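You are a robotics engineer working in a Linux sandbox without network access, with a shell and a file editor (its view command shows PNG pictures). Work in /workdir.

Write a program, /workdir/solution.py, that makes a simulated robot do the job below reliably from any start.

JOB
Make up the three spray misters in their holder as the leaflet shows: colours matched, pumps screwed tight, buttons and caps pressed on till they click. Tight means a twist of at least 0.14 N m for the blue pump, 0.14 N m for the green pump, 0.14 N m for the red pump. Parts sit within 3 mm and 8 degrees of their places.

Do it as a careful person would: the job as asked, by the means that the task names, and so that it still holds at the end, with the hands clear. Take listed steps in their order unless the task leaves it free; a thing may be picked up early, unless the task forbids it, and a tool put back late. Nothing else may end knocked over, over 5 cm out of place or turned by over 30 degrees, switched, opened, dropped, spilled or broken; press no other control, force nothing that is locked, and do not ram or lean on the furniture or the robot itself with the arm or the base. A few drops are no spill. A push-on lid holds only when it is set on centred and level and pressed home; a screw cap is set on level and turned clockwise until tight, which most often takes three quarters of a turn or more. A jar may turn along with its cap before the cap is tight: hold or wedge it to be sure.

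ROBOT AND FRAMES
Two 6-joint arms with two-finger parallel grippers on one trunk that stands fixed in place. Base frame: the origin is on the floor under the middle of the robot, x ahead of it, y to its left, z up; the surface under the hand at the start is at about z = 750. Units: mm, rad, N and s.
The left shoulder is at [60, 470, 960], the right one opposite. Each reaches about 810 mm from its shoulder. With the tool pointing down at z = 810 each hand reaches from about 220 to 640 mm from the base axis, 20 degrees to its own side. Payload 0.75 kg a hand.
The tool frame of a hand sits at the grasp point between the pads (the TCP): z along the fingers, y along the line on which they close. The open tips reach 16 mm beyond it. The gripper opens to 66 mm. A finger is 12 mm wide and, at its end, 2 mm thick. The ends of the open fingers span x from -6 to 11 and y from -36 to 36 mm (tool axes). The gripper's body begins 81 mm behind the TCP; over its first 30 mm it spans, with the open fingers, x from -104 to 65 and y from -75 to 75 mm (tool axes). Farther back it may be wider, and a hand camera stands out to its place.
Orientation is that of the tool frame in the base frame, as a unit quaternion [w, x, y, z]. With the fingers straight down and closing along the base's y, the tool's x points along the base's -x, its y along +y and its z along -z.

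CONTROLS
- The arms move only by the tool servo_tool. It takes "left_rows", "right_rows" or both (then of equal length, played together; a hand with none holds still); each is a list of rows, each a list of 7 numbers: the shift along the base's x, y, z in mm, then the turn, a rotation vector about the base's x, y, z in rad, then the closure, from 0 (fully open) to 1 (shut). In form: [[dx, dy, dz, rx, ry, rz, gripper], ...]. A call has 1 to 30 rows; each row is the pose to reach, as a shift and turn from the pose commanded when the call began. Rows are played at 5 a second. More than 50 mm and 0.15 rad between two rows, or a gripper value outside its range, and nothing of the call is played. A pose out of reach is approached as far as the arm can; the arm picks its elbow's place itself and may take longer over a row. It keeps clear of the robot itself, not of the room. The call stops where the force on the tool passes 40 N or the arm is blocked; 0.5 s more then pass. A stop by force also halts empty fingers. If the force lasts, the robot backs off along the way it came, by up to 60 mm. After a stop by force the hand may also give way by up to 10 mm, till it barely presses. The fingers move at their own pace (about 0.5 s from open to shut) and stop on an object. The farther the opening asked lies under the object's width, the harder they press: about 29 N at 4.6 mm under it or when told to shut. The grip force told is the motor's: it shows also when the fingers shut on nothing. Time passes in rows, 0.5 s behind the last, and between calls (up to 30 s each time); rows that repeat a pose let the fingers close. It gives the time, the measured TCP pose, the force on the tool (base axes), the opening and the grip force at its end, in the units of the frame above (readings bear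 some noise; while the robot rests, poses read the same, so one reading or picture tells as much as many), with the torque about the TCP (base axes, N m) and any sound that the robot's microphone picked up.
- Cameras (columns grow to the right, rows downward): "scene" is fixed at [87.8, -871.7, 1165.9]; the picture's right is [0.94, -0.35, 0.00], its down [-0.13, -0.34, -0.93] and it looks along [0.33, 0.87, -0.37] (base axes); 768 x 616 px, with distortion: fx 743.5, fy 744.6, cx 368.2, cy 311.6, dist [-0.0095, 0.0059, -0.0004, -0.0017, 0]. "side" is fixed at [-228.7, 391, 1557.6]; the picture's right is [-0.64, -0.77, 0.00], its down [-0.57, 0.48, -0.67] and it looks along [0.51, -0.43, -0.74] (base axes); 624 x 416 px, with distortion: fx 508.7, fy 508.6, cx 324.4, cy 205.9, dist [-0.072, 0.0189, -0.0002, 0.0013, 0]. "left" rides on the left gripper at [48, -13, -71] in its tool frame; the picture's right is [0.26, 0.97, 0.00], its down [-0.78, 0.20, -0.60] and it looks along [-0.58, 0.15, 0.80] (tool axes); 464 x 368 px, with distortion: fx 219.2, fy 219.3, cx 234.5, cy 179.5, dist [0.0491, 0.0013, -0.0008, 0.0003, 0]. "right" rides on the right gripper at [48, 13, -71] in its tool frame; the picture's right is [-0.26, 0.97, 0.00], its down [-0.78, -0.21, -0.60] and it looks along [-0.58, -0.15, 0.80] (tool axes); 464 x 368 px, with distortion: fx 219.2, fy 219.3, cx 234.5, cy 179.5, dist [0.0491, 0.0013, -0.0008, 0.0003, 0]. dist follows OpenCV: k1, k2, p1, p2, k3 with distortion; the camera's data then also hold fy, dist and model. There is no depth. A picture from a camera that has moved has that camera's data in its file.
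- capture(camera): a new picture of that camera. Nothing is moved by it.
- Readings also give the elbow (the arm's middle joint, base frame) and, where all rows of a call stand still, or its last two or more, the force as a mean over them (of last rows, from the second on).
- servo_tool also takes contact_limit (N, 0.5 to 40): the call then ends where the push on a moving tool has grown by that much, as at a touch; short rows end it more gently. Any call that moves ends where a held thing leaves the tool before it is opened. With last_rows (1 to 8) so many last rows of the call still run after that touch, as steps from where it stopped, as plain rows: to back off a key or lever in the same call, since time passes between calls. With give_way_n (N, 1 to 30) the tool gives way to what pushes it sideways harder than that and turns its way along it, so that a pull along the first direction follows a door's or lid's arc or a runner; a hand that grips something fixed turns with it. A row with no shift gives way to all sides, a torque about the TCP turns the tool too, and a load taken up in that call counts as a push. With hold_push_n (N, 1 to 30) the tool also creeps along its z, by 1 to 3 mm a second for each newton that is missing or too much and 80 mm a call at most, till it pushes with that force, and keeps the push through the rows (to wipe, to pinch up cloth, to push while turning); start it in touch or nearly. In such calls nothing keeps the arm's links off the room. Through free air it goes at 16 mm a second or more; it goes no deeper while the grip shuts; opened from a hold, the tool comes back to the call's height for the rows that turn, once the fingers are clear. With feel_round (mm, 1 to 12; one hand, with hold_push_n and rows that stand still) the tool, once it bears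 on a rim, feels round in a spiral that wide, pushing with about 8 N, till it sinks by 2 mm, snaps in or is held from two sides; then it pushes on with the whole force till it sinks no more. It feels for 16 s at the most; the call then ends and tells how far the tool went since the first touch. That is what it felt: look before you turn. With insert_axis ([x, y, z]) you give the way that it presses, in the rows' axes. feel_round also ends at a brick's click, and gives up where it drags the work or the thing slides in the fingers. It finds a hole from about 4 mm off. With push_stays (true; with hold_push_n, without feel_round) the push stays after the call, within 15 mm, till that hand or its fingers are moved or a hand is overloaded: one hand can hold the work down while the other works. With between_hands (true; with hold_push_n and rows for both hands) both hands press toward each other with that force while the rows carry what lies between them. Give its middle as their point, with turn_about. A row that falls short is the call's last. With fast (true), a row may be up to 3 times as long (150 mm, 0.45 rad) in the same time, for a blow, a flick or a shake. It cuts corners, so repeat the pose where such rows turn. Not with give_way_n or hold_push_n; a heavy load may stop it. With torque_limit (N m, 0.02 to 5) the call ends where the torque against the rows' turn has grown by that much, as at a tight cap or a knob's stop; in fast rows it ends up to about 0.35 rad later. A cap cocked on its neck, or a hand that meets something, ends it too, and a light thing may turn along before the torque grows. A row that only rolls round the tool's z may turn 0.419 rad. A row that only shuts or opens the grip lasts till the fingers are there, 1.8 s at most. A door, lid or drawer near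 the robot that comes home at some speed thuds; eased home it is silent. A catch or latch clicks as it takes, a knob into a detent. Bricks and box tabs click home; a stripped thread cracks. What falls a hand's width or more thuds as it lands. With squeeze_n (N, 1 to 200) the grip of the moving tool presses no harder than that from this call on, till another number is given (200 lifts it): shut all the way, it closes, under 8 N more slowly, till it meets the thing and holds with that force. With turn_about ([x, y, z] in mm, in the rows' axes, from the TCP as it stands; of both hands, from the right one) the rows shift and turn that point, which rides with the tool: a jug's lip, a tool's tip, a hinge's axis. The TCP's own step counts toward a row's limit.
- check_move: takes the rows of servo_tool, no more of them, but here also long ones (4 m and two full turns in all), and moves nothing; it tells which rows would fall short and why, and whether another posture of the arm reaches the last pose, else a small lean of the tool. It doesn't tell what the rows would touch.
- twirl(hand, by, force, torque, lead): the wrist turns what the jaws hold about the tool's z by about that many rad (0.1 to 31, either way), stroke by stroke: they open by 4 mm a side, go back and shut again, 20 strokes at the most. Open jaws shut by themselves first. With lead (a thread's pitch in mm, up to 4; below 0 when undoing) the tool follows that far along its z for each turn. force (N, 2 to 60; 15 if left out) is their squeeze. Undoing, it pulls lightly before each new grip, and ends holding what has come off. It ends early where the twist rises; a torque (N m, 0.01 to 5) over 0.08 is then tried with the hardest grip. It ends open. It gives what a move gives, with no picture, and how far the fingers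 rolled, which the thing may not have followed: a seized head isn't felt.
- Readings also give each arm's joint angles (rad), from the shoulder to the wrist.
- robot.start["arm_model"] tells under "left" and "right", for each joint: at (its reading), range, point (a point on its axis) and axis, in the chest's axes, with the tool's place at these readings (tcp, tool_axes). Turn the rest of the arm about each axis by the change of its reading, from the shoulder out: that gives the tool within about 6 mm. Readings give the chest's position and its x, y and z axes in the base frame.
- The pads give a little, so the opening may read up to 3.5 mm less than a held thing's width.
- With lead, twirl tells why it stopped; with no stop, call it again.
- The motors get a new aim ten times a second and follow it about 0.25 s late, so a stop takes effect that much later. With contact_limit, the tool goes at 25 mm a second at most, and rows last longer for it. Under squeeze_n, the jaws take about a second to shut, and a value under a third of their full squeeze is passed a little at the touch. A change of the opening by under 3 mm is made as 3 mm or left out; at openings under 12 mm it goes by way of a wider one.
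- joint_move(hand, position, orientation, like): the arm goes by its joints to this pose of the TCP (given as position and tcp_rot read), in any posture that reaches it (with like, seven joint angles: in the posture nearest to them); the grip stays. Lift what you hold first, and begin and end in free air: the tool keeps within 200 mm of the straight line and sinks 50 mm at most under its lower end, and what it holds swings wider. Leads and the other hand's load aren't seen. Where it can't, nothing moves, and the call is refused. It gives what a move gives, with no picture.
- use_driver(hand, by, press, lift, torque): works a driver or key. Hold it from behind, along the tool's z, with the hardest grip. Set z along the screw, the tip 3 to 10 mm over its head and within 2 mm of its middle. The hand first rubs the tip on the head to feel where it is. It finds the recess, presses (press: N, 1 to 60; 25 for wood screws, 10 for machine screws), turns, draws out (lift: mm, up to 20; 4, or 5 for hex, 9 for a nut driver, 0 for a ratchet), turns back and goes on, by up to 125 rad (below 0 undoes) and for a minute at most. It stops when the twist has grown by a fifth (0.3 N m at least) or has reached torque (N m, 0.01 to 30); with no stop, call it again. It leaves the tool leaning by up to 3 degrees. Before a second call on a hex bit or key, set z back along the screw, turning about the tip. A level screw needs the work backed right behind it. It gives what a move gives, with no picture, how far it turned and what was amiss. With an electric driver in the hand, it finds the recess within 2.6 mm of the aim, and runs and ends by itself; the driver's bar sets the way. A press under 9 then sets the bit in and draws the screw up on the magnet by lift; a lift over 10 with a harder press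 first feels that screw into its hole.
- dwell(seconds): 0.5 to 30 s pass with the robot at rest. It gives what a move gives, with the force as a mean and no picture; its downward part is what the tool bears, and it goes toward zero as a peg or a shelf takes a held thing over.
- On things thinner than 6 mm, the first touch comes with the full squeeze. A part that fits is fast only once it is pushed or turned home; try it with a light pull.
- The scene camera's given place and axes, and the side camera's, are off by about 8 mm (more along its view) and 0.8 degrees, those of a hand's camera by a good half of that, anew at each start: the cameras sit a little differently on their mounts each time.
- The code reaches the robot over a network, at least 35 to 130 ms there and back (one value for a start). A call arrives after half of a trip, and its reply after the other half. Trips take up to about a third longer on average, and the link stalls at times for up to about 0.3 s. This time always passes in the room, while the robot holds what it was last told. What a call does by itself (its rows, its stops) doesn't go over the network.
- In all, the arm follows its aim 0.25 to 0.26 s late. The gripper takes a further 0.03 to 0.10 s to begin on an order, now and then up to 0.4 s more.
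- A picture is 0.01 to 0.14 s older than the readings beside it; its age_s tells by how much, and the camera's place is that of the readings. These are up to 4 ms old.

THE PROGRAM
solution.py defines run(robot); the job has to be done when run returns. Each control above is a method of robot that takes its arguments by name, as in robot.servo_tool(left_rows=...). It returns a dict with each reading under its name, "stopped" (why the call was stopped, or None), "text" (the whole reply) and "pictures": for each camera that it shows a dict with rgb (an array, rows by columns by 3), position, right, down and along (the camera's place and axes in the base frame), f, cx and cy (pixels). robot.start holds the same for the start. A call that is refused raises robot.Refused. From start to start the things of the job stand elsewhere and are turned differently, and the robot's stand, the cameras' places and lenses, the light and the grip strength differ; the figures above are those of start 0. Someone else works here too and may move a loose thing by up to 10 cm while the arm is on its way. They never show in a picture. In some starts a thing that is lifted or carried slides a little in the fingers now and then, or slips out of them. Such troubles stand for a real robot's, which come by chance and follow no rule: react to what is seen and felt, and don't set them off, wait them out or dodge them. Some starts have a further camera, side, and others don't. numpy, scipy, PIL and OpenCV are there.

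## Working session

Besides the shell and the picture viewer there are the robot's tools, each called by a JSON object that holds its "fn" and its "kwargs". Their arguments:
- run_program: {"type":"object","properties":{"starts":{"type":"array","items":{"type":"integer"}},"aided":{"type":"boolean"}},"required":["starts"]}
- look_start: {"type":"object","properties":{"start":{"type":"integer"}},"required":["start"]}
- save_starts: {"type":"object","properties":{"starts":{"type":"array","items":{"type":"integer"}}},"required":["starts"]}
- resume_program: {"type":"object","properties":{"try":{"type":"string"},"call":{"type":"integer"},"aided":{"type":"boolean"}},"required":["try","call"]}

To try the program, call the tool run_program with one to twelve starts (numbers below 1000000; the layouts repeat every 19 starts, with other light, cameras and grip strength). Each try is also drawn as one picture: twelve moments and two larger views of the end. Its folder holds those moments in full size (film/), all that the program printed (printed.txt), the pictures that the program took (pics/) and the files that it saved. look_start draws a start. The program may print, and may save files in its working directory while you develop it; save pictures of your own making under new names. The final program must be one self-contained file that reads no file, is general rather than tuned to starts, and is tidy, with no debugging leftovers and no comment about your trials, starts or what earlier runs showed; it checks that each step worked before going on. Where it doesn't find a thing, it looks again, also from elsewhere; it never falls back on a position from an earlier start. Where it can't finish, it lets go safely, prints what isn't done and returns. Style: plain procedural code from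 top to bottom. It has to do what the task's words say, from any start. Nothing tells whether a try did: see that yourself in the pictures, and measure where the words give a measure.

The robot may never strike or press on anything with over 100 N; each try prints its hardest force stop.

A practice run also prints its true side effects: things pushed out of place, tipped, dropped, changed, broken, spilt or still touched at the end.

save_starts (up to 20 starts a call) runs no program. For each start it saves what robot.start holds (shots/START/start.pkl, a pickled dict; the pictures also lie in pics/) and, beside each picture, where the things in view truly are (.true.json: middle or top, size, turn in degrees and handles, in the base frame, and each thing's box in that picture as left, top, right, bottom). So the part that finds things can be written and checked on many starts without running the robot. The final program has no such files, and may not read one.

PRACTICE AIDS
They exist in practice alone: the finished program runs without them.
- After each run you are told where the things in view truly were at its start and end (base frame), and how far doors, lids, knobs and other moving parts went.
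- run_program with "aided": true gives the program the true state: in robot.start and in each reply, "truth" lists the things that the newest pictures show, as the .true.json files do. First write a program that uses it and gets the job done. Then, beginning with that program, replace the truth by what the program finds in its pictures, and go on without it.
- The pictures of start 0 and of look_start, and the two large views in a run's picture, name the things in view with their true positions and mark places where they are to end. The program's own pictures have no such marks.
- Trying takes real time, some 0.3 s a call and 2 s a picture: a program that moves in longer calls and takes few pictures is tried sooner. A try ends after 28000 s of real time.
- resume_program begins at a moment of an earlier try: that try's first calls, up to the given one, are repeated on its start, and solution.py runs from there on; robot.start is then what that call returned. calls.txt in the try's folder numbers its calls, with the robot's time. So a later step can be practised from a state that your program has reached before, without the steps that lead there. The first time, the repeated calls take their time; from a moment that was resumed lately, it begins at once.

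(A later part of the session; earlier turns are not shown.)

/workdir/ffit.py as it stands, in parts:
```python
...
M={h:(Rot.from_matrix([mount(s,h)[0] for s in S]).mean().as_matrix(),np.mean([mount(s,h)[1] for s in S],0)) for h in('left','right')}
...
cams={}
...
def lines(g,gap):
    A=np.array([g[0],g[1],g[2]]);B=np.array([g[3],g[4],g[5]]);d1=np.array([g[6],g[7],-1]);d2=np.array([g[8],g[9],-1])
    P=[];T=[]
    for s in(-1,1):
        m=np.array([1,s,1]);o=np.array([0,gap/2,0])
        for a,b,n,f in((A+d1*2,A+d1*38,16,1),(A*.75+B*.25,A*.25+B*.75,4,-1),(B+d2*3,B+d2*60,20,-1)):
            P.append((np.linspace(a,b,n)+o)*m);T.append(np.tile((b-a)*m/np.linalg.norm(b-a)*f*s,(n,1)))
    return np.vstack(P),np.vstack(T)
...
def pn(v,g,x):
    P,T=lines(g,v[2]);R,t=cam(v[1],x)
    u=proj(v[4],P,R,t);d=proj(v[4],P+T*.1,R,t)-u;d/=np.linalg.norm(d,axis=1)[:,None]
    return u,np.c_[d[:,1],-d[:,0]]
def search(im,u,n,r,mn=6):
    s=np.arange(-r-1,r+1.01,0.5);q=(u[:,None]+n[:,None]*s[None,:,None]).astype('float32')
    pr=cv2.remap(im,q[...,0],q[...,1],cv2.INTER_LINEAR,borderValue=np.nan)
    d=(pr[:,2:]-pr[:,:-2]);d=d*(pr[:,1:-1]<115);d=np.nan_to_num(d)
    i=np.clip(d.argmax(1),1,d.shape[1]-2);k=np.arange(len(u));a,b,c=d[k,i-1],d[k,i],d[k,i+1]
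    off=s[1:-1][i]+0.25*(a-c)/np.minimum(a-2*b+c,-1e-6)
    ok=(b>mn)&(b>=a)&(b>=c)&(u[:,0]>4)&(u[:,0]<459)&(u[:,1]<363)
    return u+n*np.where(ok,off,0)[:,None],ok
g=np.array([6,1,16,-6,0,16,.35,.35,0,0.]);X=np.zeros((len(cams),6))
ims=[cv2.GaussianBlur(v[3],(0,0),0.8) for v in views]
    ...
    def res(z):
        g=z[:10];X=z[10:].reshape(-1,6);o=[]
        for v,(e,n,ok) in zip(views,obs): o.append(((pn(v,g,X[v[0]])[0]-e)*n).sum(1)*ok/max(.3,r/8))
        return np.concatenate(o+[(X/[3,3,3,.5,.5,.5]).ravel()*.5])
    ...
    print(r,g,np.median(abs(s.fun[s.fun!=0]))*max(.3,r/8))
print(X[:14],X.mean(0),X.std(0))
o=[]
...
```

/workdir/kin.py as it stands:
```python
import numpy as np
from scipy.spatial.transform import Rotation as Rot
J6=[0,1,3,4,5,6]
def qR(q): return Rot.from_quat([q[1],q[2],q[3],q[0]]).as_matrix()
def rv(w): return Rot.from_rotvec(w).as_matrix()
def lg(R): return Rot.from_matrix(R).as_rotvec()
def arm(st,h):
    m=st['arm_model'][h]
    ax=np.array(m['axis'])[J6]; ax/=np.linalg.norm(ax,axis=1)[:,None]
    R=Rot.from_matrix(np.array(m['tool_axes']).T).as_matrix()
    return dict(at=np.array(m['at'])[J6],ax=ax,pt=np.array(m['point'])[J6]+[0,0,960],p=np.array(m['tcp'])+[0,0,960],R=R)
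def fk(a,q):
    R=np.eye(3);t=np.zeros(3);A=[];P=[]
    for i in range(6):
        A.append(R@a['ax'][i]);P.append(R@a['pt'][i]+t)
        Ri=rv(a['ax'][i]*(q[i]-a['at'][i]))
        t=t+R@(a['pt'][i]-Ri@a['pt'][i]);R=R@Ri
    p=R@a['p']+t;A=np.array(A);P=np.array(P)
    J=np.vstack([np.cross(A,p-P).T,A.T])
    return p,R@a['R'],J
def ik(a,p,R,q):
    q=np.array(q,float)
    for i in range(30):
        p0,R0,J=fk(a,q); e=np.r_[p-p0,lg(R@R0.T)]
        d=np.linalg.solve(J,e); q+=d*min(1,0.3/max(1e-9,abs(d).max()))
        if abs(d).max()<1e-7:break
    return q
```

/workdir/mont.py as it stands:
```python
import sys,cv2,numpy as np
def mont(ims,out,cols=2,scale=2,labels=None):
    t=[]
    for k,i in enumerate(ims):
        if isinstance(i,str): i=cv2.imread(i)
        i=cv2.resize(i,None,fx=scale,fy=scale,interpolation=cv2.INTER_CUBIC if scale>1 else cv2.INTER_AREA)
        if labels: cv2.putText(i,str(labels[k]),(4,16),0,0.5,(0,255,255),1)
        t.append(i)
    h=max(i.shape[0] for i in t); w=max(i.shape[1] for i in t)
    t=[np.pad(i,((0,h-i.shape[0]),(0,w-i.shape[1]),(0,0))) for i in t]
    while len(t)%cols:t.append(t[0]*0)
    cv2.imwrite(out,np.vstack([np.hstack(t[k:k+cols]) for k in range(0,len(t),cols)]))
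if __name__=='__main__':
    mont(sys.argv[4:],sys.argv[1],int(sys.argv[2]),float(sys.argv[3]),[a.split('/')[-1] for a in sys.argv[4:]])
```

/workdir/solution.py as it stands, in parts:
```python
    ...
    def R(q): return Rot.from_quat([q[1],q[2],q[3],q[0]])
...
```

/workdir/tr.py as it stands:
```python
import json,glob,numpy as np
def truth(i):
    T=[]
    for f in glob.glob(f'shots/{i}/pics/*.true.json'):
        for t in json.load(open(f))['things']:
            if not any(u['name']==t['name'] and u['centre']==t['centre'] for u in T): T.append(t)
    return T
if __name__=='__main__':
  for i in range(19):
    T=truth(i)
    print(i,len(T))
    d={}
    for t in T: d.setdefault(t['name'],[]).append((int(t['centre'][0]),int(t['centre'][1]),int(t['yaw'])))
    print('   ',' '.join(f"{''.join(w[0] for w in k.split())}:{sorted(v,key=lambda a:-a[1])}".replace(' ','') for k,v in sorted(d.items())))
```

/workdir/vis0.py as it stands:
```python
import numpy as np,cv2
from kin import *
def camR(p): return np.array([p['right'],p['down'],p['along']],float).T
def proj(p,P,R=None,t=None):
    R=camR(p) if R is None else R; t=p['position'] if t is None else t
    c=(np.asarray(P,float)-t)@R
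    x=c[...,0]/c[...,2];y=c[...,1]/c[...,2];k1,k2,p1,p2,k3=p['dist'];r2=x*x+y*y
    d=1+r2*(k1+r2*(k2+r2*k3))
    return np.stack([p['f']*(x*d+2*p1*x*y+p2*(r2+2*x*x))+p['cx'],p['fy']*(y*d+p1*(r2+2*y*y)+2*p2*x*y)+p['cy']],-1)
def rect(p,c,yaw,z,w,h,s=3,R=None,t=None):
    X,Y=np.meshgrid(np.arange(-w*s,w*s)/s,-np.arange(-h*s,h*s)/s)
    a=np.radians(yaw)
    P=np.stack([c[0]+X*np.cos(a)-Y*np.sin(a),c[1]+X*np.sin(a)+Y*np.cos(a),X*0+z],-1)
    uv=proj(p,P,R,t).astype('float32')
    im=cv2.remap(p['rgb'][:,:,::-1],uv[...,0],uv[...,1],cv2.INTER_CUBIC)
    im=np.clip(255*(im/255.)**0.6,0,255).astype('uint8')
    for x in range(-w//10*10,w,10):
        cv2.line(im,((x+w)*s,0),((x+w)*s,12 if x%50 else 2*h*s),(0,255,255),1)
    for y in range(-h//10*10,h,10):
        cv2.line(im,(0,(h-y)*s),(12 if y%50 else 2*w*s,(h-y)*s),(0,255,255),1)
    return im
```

View /workdir/v/a.png

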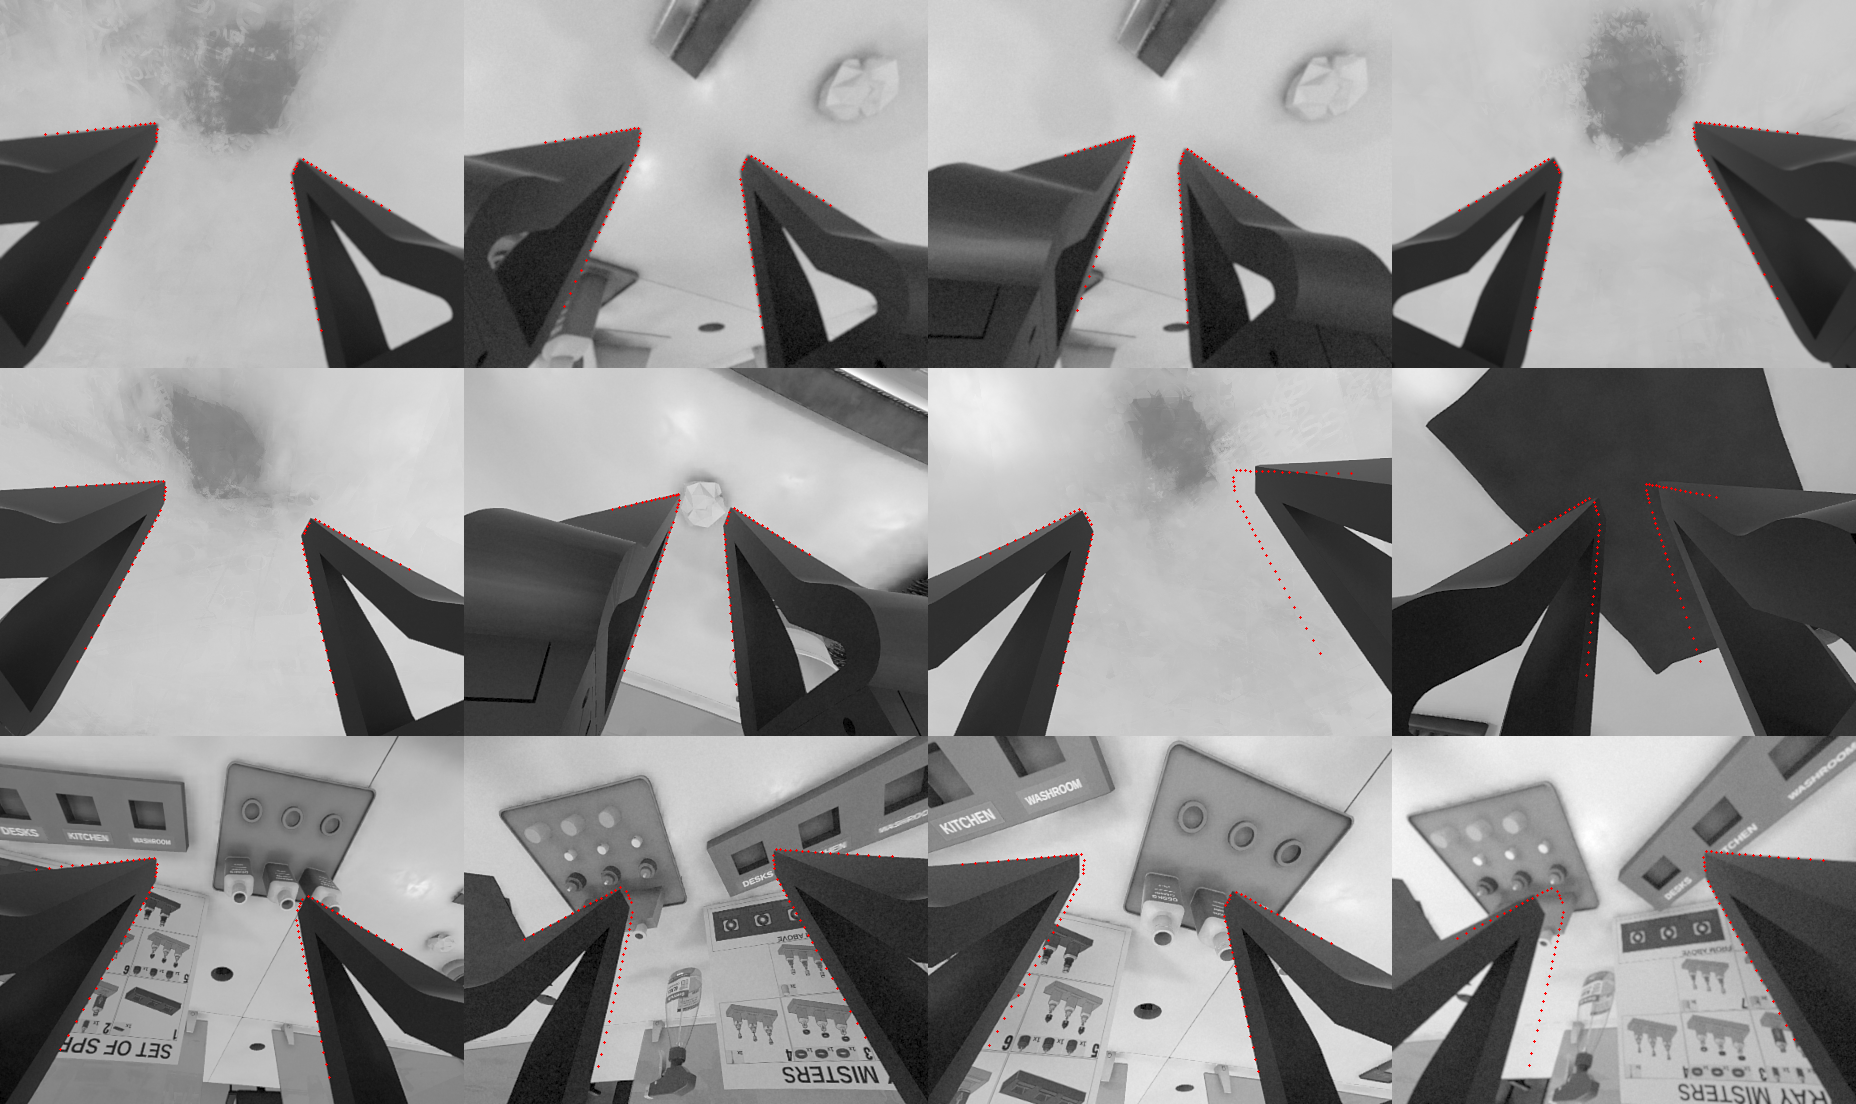

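```bash
cd /workdir; python3 - <<'E'
s=open('ffit.py').read()
a=s.index("g=np.array([6,1,16");b=s.index("print(X[:14]")
s=s[:a]+'''g=np.array([7.5,.5,17,-4.5,.5,17,.19,.46,-.32,.085]);X=np.zeros((len(cams),6))
ims=[cv2.GaussianBlur(v[3],(0,0),0.8) for v in views]
def coarse(v,g):
    im=cv2.GaussianBlur(np.log(np.clip(v[3],30,160)),(0,0),2);gx=cv2.Sobel(im,5,1,0)/8;gy=cv2.Sobel(im,5,0,1)/8
    P,T=lines(g,v[2]);R,t=M[v[1]];n=pn(v,g,np.zeros(6))[1]
    G=np.stack(np.meshgrid(np.arange(-9,9.1,.75),np.arange(-9,9.1,.75),np.arange(-16,16.1,1)),-1).reshape(-1,3)@R.T
    u=proj(v[4],P[None]-G[:,None],R,t).astype('float32')
    sc=(cv2.remap(gx,u[...,0],u[...,1],1)*n[:,0]+cv2.remap(gy,u[...,0],u[...,1],1)*n[:,1]).mean(1)
    return G[sc.argmax()]
for it,r in enumerate((5,4,3,2,2,5,4,3,2,2,2,2)):
    if it in (0,5):
        for v in views:
            if v[2]==66: X[v[0]]=np.r_[coarse(v,g),0,0,0]
    N=10+X.size;H=np.zeros((N,N));b=np.zeros(N);rs=[]
    for v,im in zip(views,ims):
        x=X[v[0]];u,n=pn(v,g,x);e,ok=search(im,u,n,r,10);res=((e-u)*n).sum(1);J=np.zeros((len(u),N))
        for k in range(10): J[:,k]=((pn(v,g+np.eye(10)[k]*1e-4,x)[0]-u)*n).sum(1)/1e-4
        for k in range(6): J[:,10+6*v[0]+k]=((pn(v,g,x+np.eye(6)[k]*1e-4)[0]-u)*n).sum(1)/1e-4
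        w=ok/(1+(res/(r/5))**2)/0.5**2;H+=J.T@(J*w[:,None]);b+=J.T@(w*res);rs+=list(res[ok])
    pr=np.r_[np.zeros(10),np.tile(1/np.array([4,4,4,.5,.5,.5])**2,len(X))]
    d=np.linalg.solve(H+np.diag(pr),b-pr*np.r_[g,X.ravel()]);g=g+d[:10];X+=d[10:].reshape(-1,6)
    print(r,g,np.median(np.abs(rs)))
Xc=np.array([np.r_[X[i,:3]@M[h][0],X[i,3:]@M[h][0]] for (n,h),i in cams.items()]);print(Xc.round(1),Xc.std(0))
'''+s[b:].replace("X[:14],","")
open('ffit.py','w').write(s)
E
time python3 ffit.py
```

```text
{'left': (array([[ 0.256, -0.776, -0.577],
       [ 0.967,  0.205,  0.153],
       [ 0.   , -0.597,  0.802]]), array([ 47.869, -12.745, -71.241])), 'right': (array([[-0.256, -0.776, -0.577],
       [ 0.967, -0.205, -0.153],
       [ 0.   , -0.597,  0.802]]), array([ 48.442,  12.66 , -71.224]))}
5 [ 8.095  0.703 17.632 -2.033  0.4   16.694  0.193  0.457 -0.35   0.094] 0.6552459374070241
4 [ 8.034  0.723 17.733 -1.898  0.377 16.732  0.195  0.454 -0.352  0.095] 0.1890161931514772
3 [ 8.014  0.726 17.769 -1.901  0.381 16.754  0.196  0.452 -0.351  0.094] 0.18420802056789204
2 [ 8.001  0.733 17.781 -1.912  0.395 16.81   0.196  0.452 -0.35   0.094] 0.18321756273509038
2 [ 7.983  0.745 17.812 -1.916  0.401 16.835  0.197  0.45  -0.35   0.094] 0.18465581536292516
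5 [ 7.969  0.748 17.853 -1.904  0.373 16.756  0.195  0.454 -0.351  0.095] 0.6038719676435097
4 [ 8.014  0.721 17.768 -1.892  0.375 16.737  0.196  0.453 -0.351  0.095] 0.18713594973087813
3 [ 8.008  0.73  17.775 -1.892  0.383 16.759  0.196  0.452 -0.351  0.094] 0.18496423959731523
2 [ 7.987  0.735 17.815 -1.926  0.399 16.79   0.197  0.451 -0.35   0.094] 0.18284665048124224
2 [ 7.971  0.753 17.839 -1.912  0.398 16.825  0.197  0.449 -0.35   0.094] 0.18482024967671015
2 [ 7.978  0.744 17.824 -1.916  0.402 16.82   0.197  0.449 -0.35   0.094] 0.18515079468488893
2 [ 7.977  0.745 17.824 -1.925  0.407 16.829  0.197  0.451 -0.349  0.093] 0.18595143407582498
[[  2.6  -1.1  -5.6   0.6   0.7   0.1]
 [  1.   -0.4  -6.    0.3   0.2   0.4]
 [  3.1  -3.8  -2.   -0.5   0.5   0.2]
 [ -1.5   0.1  -4.6   0.1  -0.3   0.3]
 [ -1.4   1.7  -2.7  -0.1   0.4  -0.3]
 [ -2.6   4.2  12.5   1.    0.7  -0.1]
 [  2.4  -2.9  -0.1  -0.4  -0.6  -0.5]
 [  1.    0.2   3.1  -0.1   0.    0.3]
 [  2.3  -0.8   1.7   0.5   0.7   1.2]
 [  3.6  -3.1  13.2   0.3  -0.4  -0.1]
 [ -0.2  -3.1  -8.9  -0.    0.9  -0. ]
 [ -3.8   2.3  -2.   -0.4   0.4   0.2]
 [  4.3   0.2  -5.4   0.3   0.2  -0.3]
 [ -3.    1.1   0.7  -0.1  -0.2   0.6]
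 [  2.5  -2.5   7.1  -0.3   1.1   0.4]
 [  0.7  -4.6   6.5  -0.3   0.1  -0.5]
 [ -4.5  -4.9   4.5   0.3   0.3  -1.2]
 [ -1.9   5.3   3.3  -0.1  -0.3   0.1]
 [ -2.8   3.3  -3.4   0.    0.3  -0.2]
 [ -1.3   3.8   3.2  -0.5   0.2  -0.4]
 [ -2.2  -3.5   9.7  -0.7   0.3  -0.8]
 [  3.3  -0.   10.8   0.2  -0.3  -0. ]
 [  1.2  -0.4  -7.1   0.3   0.5   0.3]
 [  5.1  -1.    1.1  -0.1  -0.2   0.7]
 [  2.5  -0.2 -10.2  -0.1   0.7   0.4]
 [ -1.3  -1.2  -1.    0.    0.1  -0.1]
 [  2.5  -0.2   2.1  -0.8   1.   -0.9]
 [ -2.5   1.3  -3.1  -0.1  -0.4  -0.4]
 [ -2.3   0.1   3.4   0.    0.3  -0.2]
 [  0.6   5.6  -4.6  -0.4   0.2   0.2]
 [  0.3   1.1  -6.7   0.8   0.1  -0.4]
 [  2.1  -1.1  -5.8   0.   -0.1   0.2]
 [ -1.   -0.6   5.   -0.3   0.7  -0.5]
 [ -1.3   4.5   4.1  -0.2  -0.5  -0.2]
 [  0.4   0.5  -0.4  -0.2  -0.   -0.7]
 [  2.6   1.8  -3.9   0.3  -0.2   0.8]
 [  3.3   0.3   0.2  -0.8   0.8  -0.5]
 [ -2.5   1.   -6.1   0.2   0.3  -0. ]] [2.479 2.577 5.816 0.392 0.431 0.486]
[ 0.    -0.08  -0.    -0.152  0.    -0.166] [3.84  2.49  5.075 0.445 0.394 0.471]
real	0m17.193s
user	0m16.794s
sys	0m2.491s
```

```bash
cd /workdir; cat > vis.py <<'E'
import numpy as np, cv2
from scipy.spatial.transform import Rotation

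G = dict(pw=49.5, pd=39.5, py=6., px=100., lw=72., ld=20., ly=-33., hw=310., hd=100., hh=34.,
         ringR=18., ringr=12.7, ringh=8.5, pumpR=15., pumph=19., colR=10., colh=28.5, stemR=2., stemh=37.,
         butR=7., buth=15., capR=12., caph=29.5, flR=11.5, flh=115., flr=6., fl0=112.5, tbR=8., tb0=95., tuR=2.5,
         bw=48., bd=38., br=7., s0=4., s1=80., neck0=94., neckR=12., neckr=9., neckh=120.)
RED, GREEN, BLUE, GREY = 0, 1, 2, 3
UP = np.array([0., 0., 1.])

def rot(w): return Rotation.from_rotvec(w).as_matrix()
def rotvec(R): return Rotation.from_matrix(R).as_rotvec()
def pose(p=(0, 0, 0), R=np.eye(3)):
    T = np.eye(4); T[:3, :3] = R; T[:3, 3] = p
    return T
def inv(T): return pose(-T[:3, :3].T @ T[:3, 3], T[:3, :3].T)
def apply(T, P): return np.asarray(P, float) @ T[:3, :3].T + T[:3, 3]
def nudged(T, d): return pose(T[:3, 3] + d[:3], rot(d[3:]) @ T[:3, :3])
def between(A, B): return np.r_[B[:3, 3] - A[:3, 3], rotvec(B[:3, :3] @ A[:3, :3].T)]
def unit(v): return v / np.maximum(np.linalg.norm(v, axis=-1, keepdims=True), 1e-12)

def pixels(lens, c):
    z = np.maximum(c[..., 2], 1.)
    x, y = np.clip(c[..., 0] / z, -2, 2), np.clip(c[..., 1] / z, -2, 2)
    k1, k2, p1, p2, k3 = lens['dist']
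    r2 = x * x + y * y
    d = 1 + r2 * (k1 + r2 * (k2 + r2 * k3))
    return np.stack([lens['f'] * (x * d + 2 * p1 * x * y + p2 * (r2 + 2 * x * x)) + lens['cx'],
                     lens['fy'] * (y * d + p1 * (r2 + 2 * y * y) + 2 * p2 * x * y) + lens['cy']], -1)

def channels(rgb):
    im = rgb.astype(np.float32)
    small = cv2.blur(im, (5, 5))[::4, ::4].reshape(-1, 3)
    low = small.min(1)
    white = np.median(small[low >= np.percentile(low, 90)], 0)
    im = im * (200 / white).astype(np.float32)
    grey = im.mean(2, keepdims=True)
    return cv2.GaussianBlur(np.concatenate([1.5 * (im - grey), grey], 2), (0, 0), 0.7)

def segment(a, b, out, ch, step=4., w=1., trim=1.5):
    a, b = np.array(a, float), np.array(b, float)
    L = np.linalg.norm(b - a); t = (b - a) / L
    n = max(2, int(round(L / step)))
    E = np.zeros((n, 11))
    E[:, :3] = np.linspace(a + t * trim, b - t * trim, n); E[:, 3:6] = t; E[:, 6:9] = out; E[:, 9] = ch; E[:, 10] = w
    return E

def rectangle(x, y, w, d, z, sign, ch, step=4., wt=1.):
    c = [np.array([x + sx * w / 2, y + sy * d / 2, z]) for sx, sy in ((-1, -1), (1, -1), (1, 1), (-1, 1))]
    return [segment(c[k], c[(k + 1) % 4], sign * np.cross(unit(c[(k + 1) % 4] - c[k]), UP), ch, step, wt, 2.5) for k in range(4)]

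def arc(r, z, ang, sign, ch, w=1.):
    o = np.stack([np.cos(ang), np.sin(ang), 0 * ang], 1)
    return np.c_[r * o + z * UP, np.cross(UP, o), sign * o, np.full(len(o), ch), np.full(len(o), w)]

def cylinder(eye, r, z0, z1, ch, n=24, foot=1., top=1., crease=0., sides=1.):
    a0 = np.arctan2(eye[1], eye[0])
    half = np.arccos(min(1, r / max(np.hypot(eye[0], eye[1]), 1e-6)))
    ang = (np.arange(n) + .5) / n * 2 * np.pi - np.pi
    near = np.abs(ang) < half
    E = []
    if top: E.append(arc(r, z1, a0 + ang[~near], 1, ch, top))
    if foot: E.append(arc(r, z0, a0 + ang[near], 1, ch, foot))
    if crease: E.append(arc(r, z1, a0 + ang[near], 1, GREY, crease))
    if half > 0.3 and sides and z1 - z0 > 4:
        for a in (a0 - half, a0 + half):
            o = np.array([np.cos(a), np.sin(a), 0])
            E.append(segment(r * o + z0 * UP, r * o + z1 * UP, o, ch, max(3., (z1 - z0) / 12), sides))
    return E

def outline(thing, eye, g=G):
    kind, c = thing['kind'], thing.get('colour')
    full = np.arange(24) / 24 * 2 * np.pi + np.arctan2(eye[1], eye[0])
    if kind == 'holder':
        E = []
        for col, k in ((BLUE, -1), (GREEN, 0), (RED, 1)):
            E += rectangle(k * g['px'], g['py'], g['pw'], g['pd'], g['hh'], -1, GREY)
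            E += rectangle(k * g['px'], g['ly'], g['lw'], g['ld'], g['hh'], 1, col)
        for e in rectangle(0, 0, g['hw'], g['hd'], g['hh'], -1, GREY, 6.):
            if (e[0, :3] - eye) @ e[0, 6:9] < 0: E.append(e)
    elif kind == 'ring':
        E = cylinder(eye, g['ringR'], 0, g['ringh'], c, 32) + [arc(g['ringr'], z, full, -1, c) for z in (0, g['ringh'])]
        far = np.cos(full - full[0]) * np.hypot(eye[0], eye[1]) < g['ringr']
        E[-2], E[-1] = E[-2][far], E[-1][~far]
    elif kind == 'pump':
        E = cylinder(eye, g['pumpR'], 0, g['pumph'], c, 32) + cylinder(eye, g['colR'], g['pumph'], g['colh'], c, foot=0) \
            + cylinder(eye, g['stemR'], g['colh'], g['stemh'], GREY, 8, foot=0, top=.5, sides=.5)
    elif kind == 'button':
        E = cylinder(eye, g['butR'], 0, g['buth'], GREY)
    elif kind == 'cap':
        E = cylinder(eye, g['capR'], 0, g['caph'], GREY, crease=1.)
    elif kind == 'tube':
        E = cylinder(eye, g['flR'], g['fl0'], g['flh'], GREY, foot=0, top=.5, crease=.5) + [arc(g['flr'], g['flh'], full, -1, GREY)] \
            + cylinder(eye, g['tbR'], g['tb0'], g['fl0'], GREY, foot=0, top=0, sides=.5)
    elif kind == 'bottle':
        E = [arc(g['neckr'], g['neckh'], full, -1, GREY)] + cylinder(eye, g['neckR'], g['neck0'], g['neckh'], GREY, foot=0, top=.3, sides=0)
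        x, y, r = g['bw'] / 2 - g['br'], g['bd'] / 2 - g['br'], g['br']
        for sx, sy in ((1, 1), (-1, 1), (-1, -1), (1, -1)):
            mid = np.array([sx * x, sy * y, 0.]); d = eye - mid
            for s in (-1, 1):
                a = np.arctan2(d[1], d[0]) + s * np.arccos(min(1, r / max(np.hypot(d[0], d[1]), 1e-6)))
                o = np.array([np.cos(a), np.sin(a), 0])
                if o[0] * sx > 0 and o[1] * sy > 0:
                    E.append(segment(mid + r * o + g['s0'] * UP, mid + r * o + g['s1'] * UP, o, c, 6., 1., 5.))
        for o, e, hw, hl in (((1, 0, 0), (0, 1, 0), x + r, y), ((0, 1, 0), (1, 0, 0), y + r, x)):
            for s in (-1, 1):
                o_, e_ = s * np.array(o, float), np.array(e, float)
                if eye @ o_ > hw + 8:
                    for z, v in ((g['s0'], -1), (g['s1'], 1)):
                        E.append(segment(o_ * hw - e_ * hl + z * UP, o_ * hw + e_ * hl + z * UP, v * UP, c, 3., 1., 0.))
    return np.vstack(E)

def solids(kind, g=G):
    """(half x, half y or None for round, z0, z1)"""
    return dict(holder=[(155, 50, 0, 33.5)], ring=[], pump=[(g['pumpR'], None, 0, g['pumph']), (g['colR'], None, g['pumph'], g['colh']), (g['stemR'], None, g['colh'], g['stemh'])],
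        button=[(7, None, 0, 15)], cap=[(12, None, 0, 29.5)], tube=[(g['flR'], None, g['fl0'], g['flh']), (g['tbR'], None, g['tb0'], g['fl0'])],
        bottle=[(24, 19, 0, 86), (12, None, 86, 120)], rack=[(85, 12, 0, 95)])[kind]

def blocked(solid, eye, P, grow):
    hx, hy, z0, z1 = solid
    d = P - eye
    d = np.where(np.abs(d) < 1e-9, 1e-9, d)
    def slab(k, lo, hi):
        a, b = (lo - grow - eye[k]) / d[:, k], (hi + grow - eye[k]) / d[:, k]
        return np.minimum(a, b), np.maximum(a, b)
    spans = [slab(2, z0, z1)]
    if hy is None:
        a = d[:, 0] ** 2 + d[:, 1] ** 2; b = d[:, :2] @ eye[:2]; c = eye[:2] @ eye[:2] - (hx + grow) ** 2
        root = np.sqrt(np.maximum(b * b - a * c, 0))
        spans.append(((-b - root) / a, (-b + root) / a))
    else:
        spans += [slab(0, -hx, hx), slab(1, -hy, hy)]
    t0 = np.max([s[0] for s in spans], 0); t1 = np.min([s[1] for s in spans], 0)
    return (t0 < t1) & (t1 > 0) & (t0 < 1)

FA, FB = np.array([7.98, .75, 16.8]), np.array([-1.92, .4, 15.8])
FD1, FD2 = np.array([.197, .45, -1]), np.array([-.35, .094, -1])
def finger_mask(lens, mount, gap, shape):
    m = np.zeros(shape, np.uint8)
    for s in (-1, 1):
        P = np.vstack([np.linspace(FA + FD1 * 60, FA, 8), np.linspace(FB, FB + FD2 * 90, 10)]) + [0, gap / 2, 0]
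        u = pixels(lens, apply(inv(mount), P * [1, s, 1]))
        far = u[0] + unit(u[0] - u[1]) * 400
        cv2.fillPoly(m, [np.round(np.vstack([u, [[u[-1, 0], 900], [far[0], 900], far]])).astype(np.int32)], 1)
    return cv2.dilate(m, np.ones((7, 7), np.uint8))

def visible(view, thing, E, others):
    T = thing['T']; W = apply(T, E[:, :3]); eye = view['T'][:3, 3]
    c = apply(inv(view['T']), W); u = pixels(view['lens'], c)
    h, w = view['mask'].shape
    ok = (c[:, 2] > 20) & (u[:, 0] > 3) & (u[:, 0] < w - 4) & (u[:, 1] > 3) & (u[:, 1] < h - 4)
    ok[ok] = view['mask'][u[ok, 1].astype(int), u[ok, 0].astype(int)] == 0
    if not ok.any(): return ok
    for o in others:
        back = inv(o['T']); e, P = apply(back, eye), apply(back, W)
        for s in solids(o['kind']):
            ok &= ~blocked(s, e, P, -0.4 if o is thing or o['kind'] == 'holder' else 1.)
    return ok

def in_picture(view, T, E):
    A = inv(view['T']) @ T
    c = apply(A, E[:, :3]); u = pixels(view['lens'], c)
    D = np.stack([pixels(view['lens'], c + e * .01) - u for e in np.eye(3)], -1) / .01
    t = unit(np.einsum('nij,nj->ni', D, E[:, 3:6] @ A[:3, :3].T))
    n = np.c_[t[:, 1], -t[:, 0]]
    grad = np.einsum('ni,nij->nj', n, D)
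    s = np.sign(np.einsum('nj,nj->n', grad, E[:, 6:9] @ A[:3, :3].T))[:, None]
    return u, n * s, (grad * s) @ view['T'][:3, :3].T

def sample(im, q):
    q = q.astype(np.float32)
    return cv2.remap(im, q[..., 0], q[..., 1], cv2.INTER_LINEAR, borderMode=cv2.BORDER_REPLICATE)

def find_edges(view, u, n, ch, reach):
    s = np.arange(-reach - 1.5, reach + 1.51, .5)
    k = np.arange(len(u)); t = np.c_[-n[:, 1], n[:, 0]]
    q = u[:, None] + n[:, None] * s[None, :, None]
    prof = sum(sample(view['im'], q + t[:, None] * a)[k, :, ch.astype(int)] for a in (-1, 0, 1)) / 3
    d = (prof[:, :-4] - prof[:, 4:]) / 2
    peak = (d[:, 1:-1] >= d[:, :-2]) & (d[:, 1:-1] > d[:, 2:])
    score = np.where(peak, np.sqrt(np.maximum(d[:, 1:-1], 0)), 0) * np.exp(-.5 * (s[3:-3] / reach) ** 2)
    i = score.argmax(1) + 1
    a, b, c = d[k, i - 1], d[k, i], d[k, i + 1]
    off = s[2:-2][i] + .25 * (a - c) / np.minimum(a - 2 * b + c, -1e-6)
    good = (score.max(1) > 0) & (b > 2)
    return np.where(good, off, 0), np.where(good, b * b / (b * b + 25), 0)

def best_shift(view, u, n, ch, reach):
    im = cv2.GaussianBlur(view['im'], (0, 0), 1.5)
    gx, gy = cv2.Sobel(im, cv2.CV_32F, 1, 0) / 8, cv2.Sobel(im, cv2.CV_32F, 0, 1) / 8
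    gx[view['mask'] > 0] = 0; gy[view['mask'] > 0] = 0
    s = np.arange(-reach, reach + 1, 2.); S = np.stack(np.meshgrid(s, s), -1).reshape(-1, 2)
    q = u[:, None] + S[None]; k = np.arange(len(u)); c = ch.astype(int)
    d = -(sample(gx, q)[k, :, c] * n[:, :1] + sample(gy, q)[k, :, c] * n[:, 1:])
    sc = np.tanh(d / 8).mean(0)
    return S[sc.argmax()], sc.max()
E
cat > ba.py <<'E'
from vis import *
import vis,pickle,sys
from tr import truth
from mont import mont
from kin import arm,fk,ik,qR,J6
np.set_printoptions(precision=2,suppress=True,linewidth=200)
_,FX,cams,M=pickle.load(open('ffit.pkl','rb'))
COL=dict(red=0,green=1,blue=2)
def things_of(tr):
    o=[]
    for t in tr:
        w=t['name'].split();c=np.array(t['centre']);c[2]=t['foot_top_z'][0]
        if w[-1]!='holder' and w[-1]!='tube': c[2]=753.8
        o.append(dict(kind=w[-1],colour=COL.get(w[0]),T=pose(c,rot(UP*np.radians(t['yaw'])))))
    def of(k): return sorted([t for t in o if t['kind']==k],key=lambda t:-t['T'][1,3])
    p=of('pump');T=p[0]['T'].copy();T[:3,3]=(T[:3,3]+p[1]['T'][:3,3])/2;o.append(dict(kind='pump',colour=0,T=T))
    for k in('button','cap'):
        p=of(k);T=p[1]['T'].copy();T[:3,3]=2*T[:3,3]-p[0]['T'][:3,3];o.append(dict(kind=k,colour=None,T=T))
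    T=of('tube')[1]['T'].copy();T[2,3]=754;o.append(dict(kind='rack',T=T))
    return o
def mkview(pic,mnt,gap):
    T=pose(pic['position'],Rotation.from_matrix(np.array([pic['right'],pic['down'],pic['along']]).T).as_matrix())
    return dict(lens=pic,im=channels(pic['rgb']),T=T,mask=finger_mask(pic,mnt,gap,pic['rgb'].shape[:2]))
def gather(v,things):
    o=[]
    for t in things:
        if t['kind']=='rack':continue
        eye=apply(inv(t['T']),v['T'][:3,3])
        if np.linalg.norm(eye)>450 and t['kind']!='holder':continue
        E=outline(t,eye);ok=visible(v,t,E,things)
        if ok.sum()>3:o.append((t,E[ok],ok))
    return o
def align(v,things,coarse=True):
    T0=v['T'].copy()
    if coarse:
        L=gather(v,things)
        if not L:return 0
        A=[in_picture(v,t['T'],E) for t,E,_ in L];u=np.vstack([a[0] for a in A]);n=np.vstack([a[1] for a in A]);ch=np.concatenate([E[:,9] for t,E,_ in L])
        s,sc=best_shift(v,u[::2],n[::2],ch[::2],40)
        m=u.mean(0);ray=lambda u:v['T'][:3,:3]@unit(np.r_[(u-[234.5,179.5])/219.2,1])
        v['T']=nudged(v['T'],np.r_[0,0,0,np.cross(ray(m+s),ray(m))])
    for r in ((12,12,8,8,6,4,3,2) if coarse else (3,2)):
        H=np.diag(1/np.array([10,10,10,.06,.06,.06])**2);b=H@between(v['T'],T0);q=[]
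        for t,E,_ in gather(v,things):
            u,n,g=in_picture(v,t['T'],E);off,w=find_edges(v,u,n,E[:,9],r)
            J=-np.c_[g,np.cross(apply(t['T'],E[:,:3])-v['T'][:3,3],g)]
            q+=list((w>.3)*(abs(off)<.7));w=w*E[:,10]/(1+(off/(r/4))**2)/(r/4)**2
            H+=J.T@(J*w[:,None]);b+=J.T@(w*off)
        v['T']=nudged(v['T'],np.linalg.solve(H,b))
    v['H']=H
    return np.mean(q) if q else 0
def draw(v,things,s=2):
    im=cv2.resize((255*(v['lens']['rgb'][:,:,::-1]/255)**.7).astype('uint8'),None,fx=s,fy=s,interpolation=cv2.INTER_CUBIC)
    for t,E,_ in gather(v,things):
        u,n,g=in_picture(v,t['T'],E);off,w=find_edges(v,u,n,E[:,9],2)
        for a,o,ww in zip(u,off,w): cv2.circle(im,tuple(np.round((a+.5)*s-.5).astype(int).tolist()),1,(0,255,255) if ww>.3 and abs(o)<.7 else (255,0,255),-1)
    return im
if __name__=='__main__':
    V=[];TH={}
    for n in (0,5,12):
        L=pickle.load(open(f'runs/004_start{n}/log.pkl','rb'));TH[n]=things_of(truth(n))
        for e in L[:-1]:
            if e[0]=='fingers':continue
            h=e[1];x=FX[cams[n,h]];m0=pose(M[h][1],M[h][0]);m1=nudged(m0,np.r_[x[:3]-[0,0,1],x[3:]/100])
            v=mkview(e[5]['pictures'][h],m1,66);v['read']=v['T']@inv(m0);v['T']=v['read']@m1;v.update(n=n,h=h,tag=e[0],m1=m1,o=e[4],cmd=pose(e[2],e[3]),st=L[-1][1])
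            v['q']=align(v,TH[n]);V.append(v)
        print(n,np.array([v['q'] for v in V if v['n']==n]))
    for v in V: del v['im']
    pickle.dump((V,TH),open('ba0.pkl','wb'))
    o=[]
    for k in (184+3,184+15,184+46+2,184+46+15):
        v=V[k];v['im']=channels(v['lens']['rgb']);o.append(draw(v,TH[v['n']]))
    mont(o,'v/a.png',2,1)
E
time python3 ba.py
```

```text
0 [0.55 0.55 0.59 0.67 0.62 0.54 0.65 0.67 0.52 0.58 0.53 0.5  0.52 0.49 0.32 0.4  0.36 0.37 0.71 0.73 0.59 0.75 0.75 0.83 0.68 0.66 0.68 0.61 0.59 0.7  0.84 0.6  0.92 0.74 0.57 0.89 0.94 0.97 0.9
 0.8  0.87 0.88 0.9  0.87 0.87 0.83 0.67 0.52 0.6  0.58 0.75 0.59 0.53 0.66 0.53 0.52 0.58 0.54 0.49 0.65 0.33 0.43 0.42 0.39 0.85 0.94 0.77 0.77 0.78 0.85 0.82 0.89 0.67 0.69 0.74 0.62 0.71 0.71
 0.83 0.74 0.81 0.85 0.7  0.8  0.69 0.65 0.69 0.7  0.72 0.66 0.67 0.69]
5 [0.51 0.58 0.59 0.62 0.66 0.52 0.7  0.72 0.58 0.56 0.55 0.51 0.59 0.53 0.52 0.53 0.54 0.52 0.76 0.76 0.68 0.92 0.8  0.86 0.73 0.66 0.67 0.73 0.75 0.69 0.97 0.63 0.97 0.82 0.65 0.79 0.8  0.9  0.76
 0.7  0.71 0.68 0.75 0.77 0.73 0.81 0.68 0.64 0.72 0.62 0.82 0.68 0.58 0.74 0.63 0.66 0.57 0.63 0.54 0.8  0.45 0.51 0.48 0.51 0.72 0.69 0.66 0.67 0.63 0.69 0.75 0.7  0.93 0.94 0.76 0.89 0.68 0.94
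 0.85 0.74 0.65 0.7  0.82 0.75 0.68 0.64 0.63 0.65 0.69 0.63 0.66 0.62]
12 [0.58 0.71 0.68 0.66 0.67 0.63 0.71 0.63 0.64 0.67 0.58 0.58 0.66 0.55 0.54 0.52 0.58 0.51 0.89 0.39 0.38 0.35 0.32 0.66 0.7  0.62 0.87 0.58 0.71 0.77 0.63 0.65 0.65 0.64 0.64 0.68 0.55 0.7  0.66
 0.6  0.59 0.6  0.62 0.61 0.62 0.6  0.76 0.73 0.82 0.69 0.81 0.7  0.66 0.86 0.66 0.67 0.68 0.68 0.62 0.84 0.47 0.55 0.53 0.55 0.72 0.8  0.8  0.74 0.77 0.67 0.62 0.68 0.74 0.76 0.8  0.59 0.69 0.82
 0.65 0.73 0.76 0.72 0.59 0.73 0.67 0.69 0.65 0.67 0.55 0.66 0.65 0.64]
real	0m59.510s
user	0m55.088s
sys	0m2.308s
```

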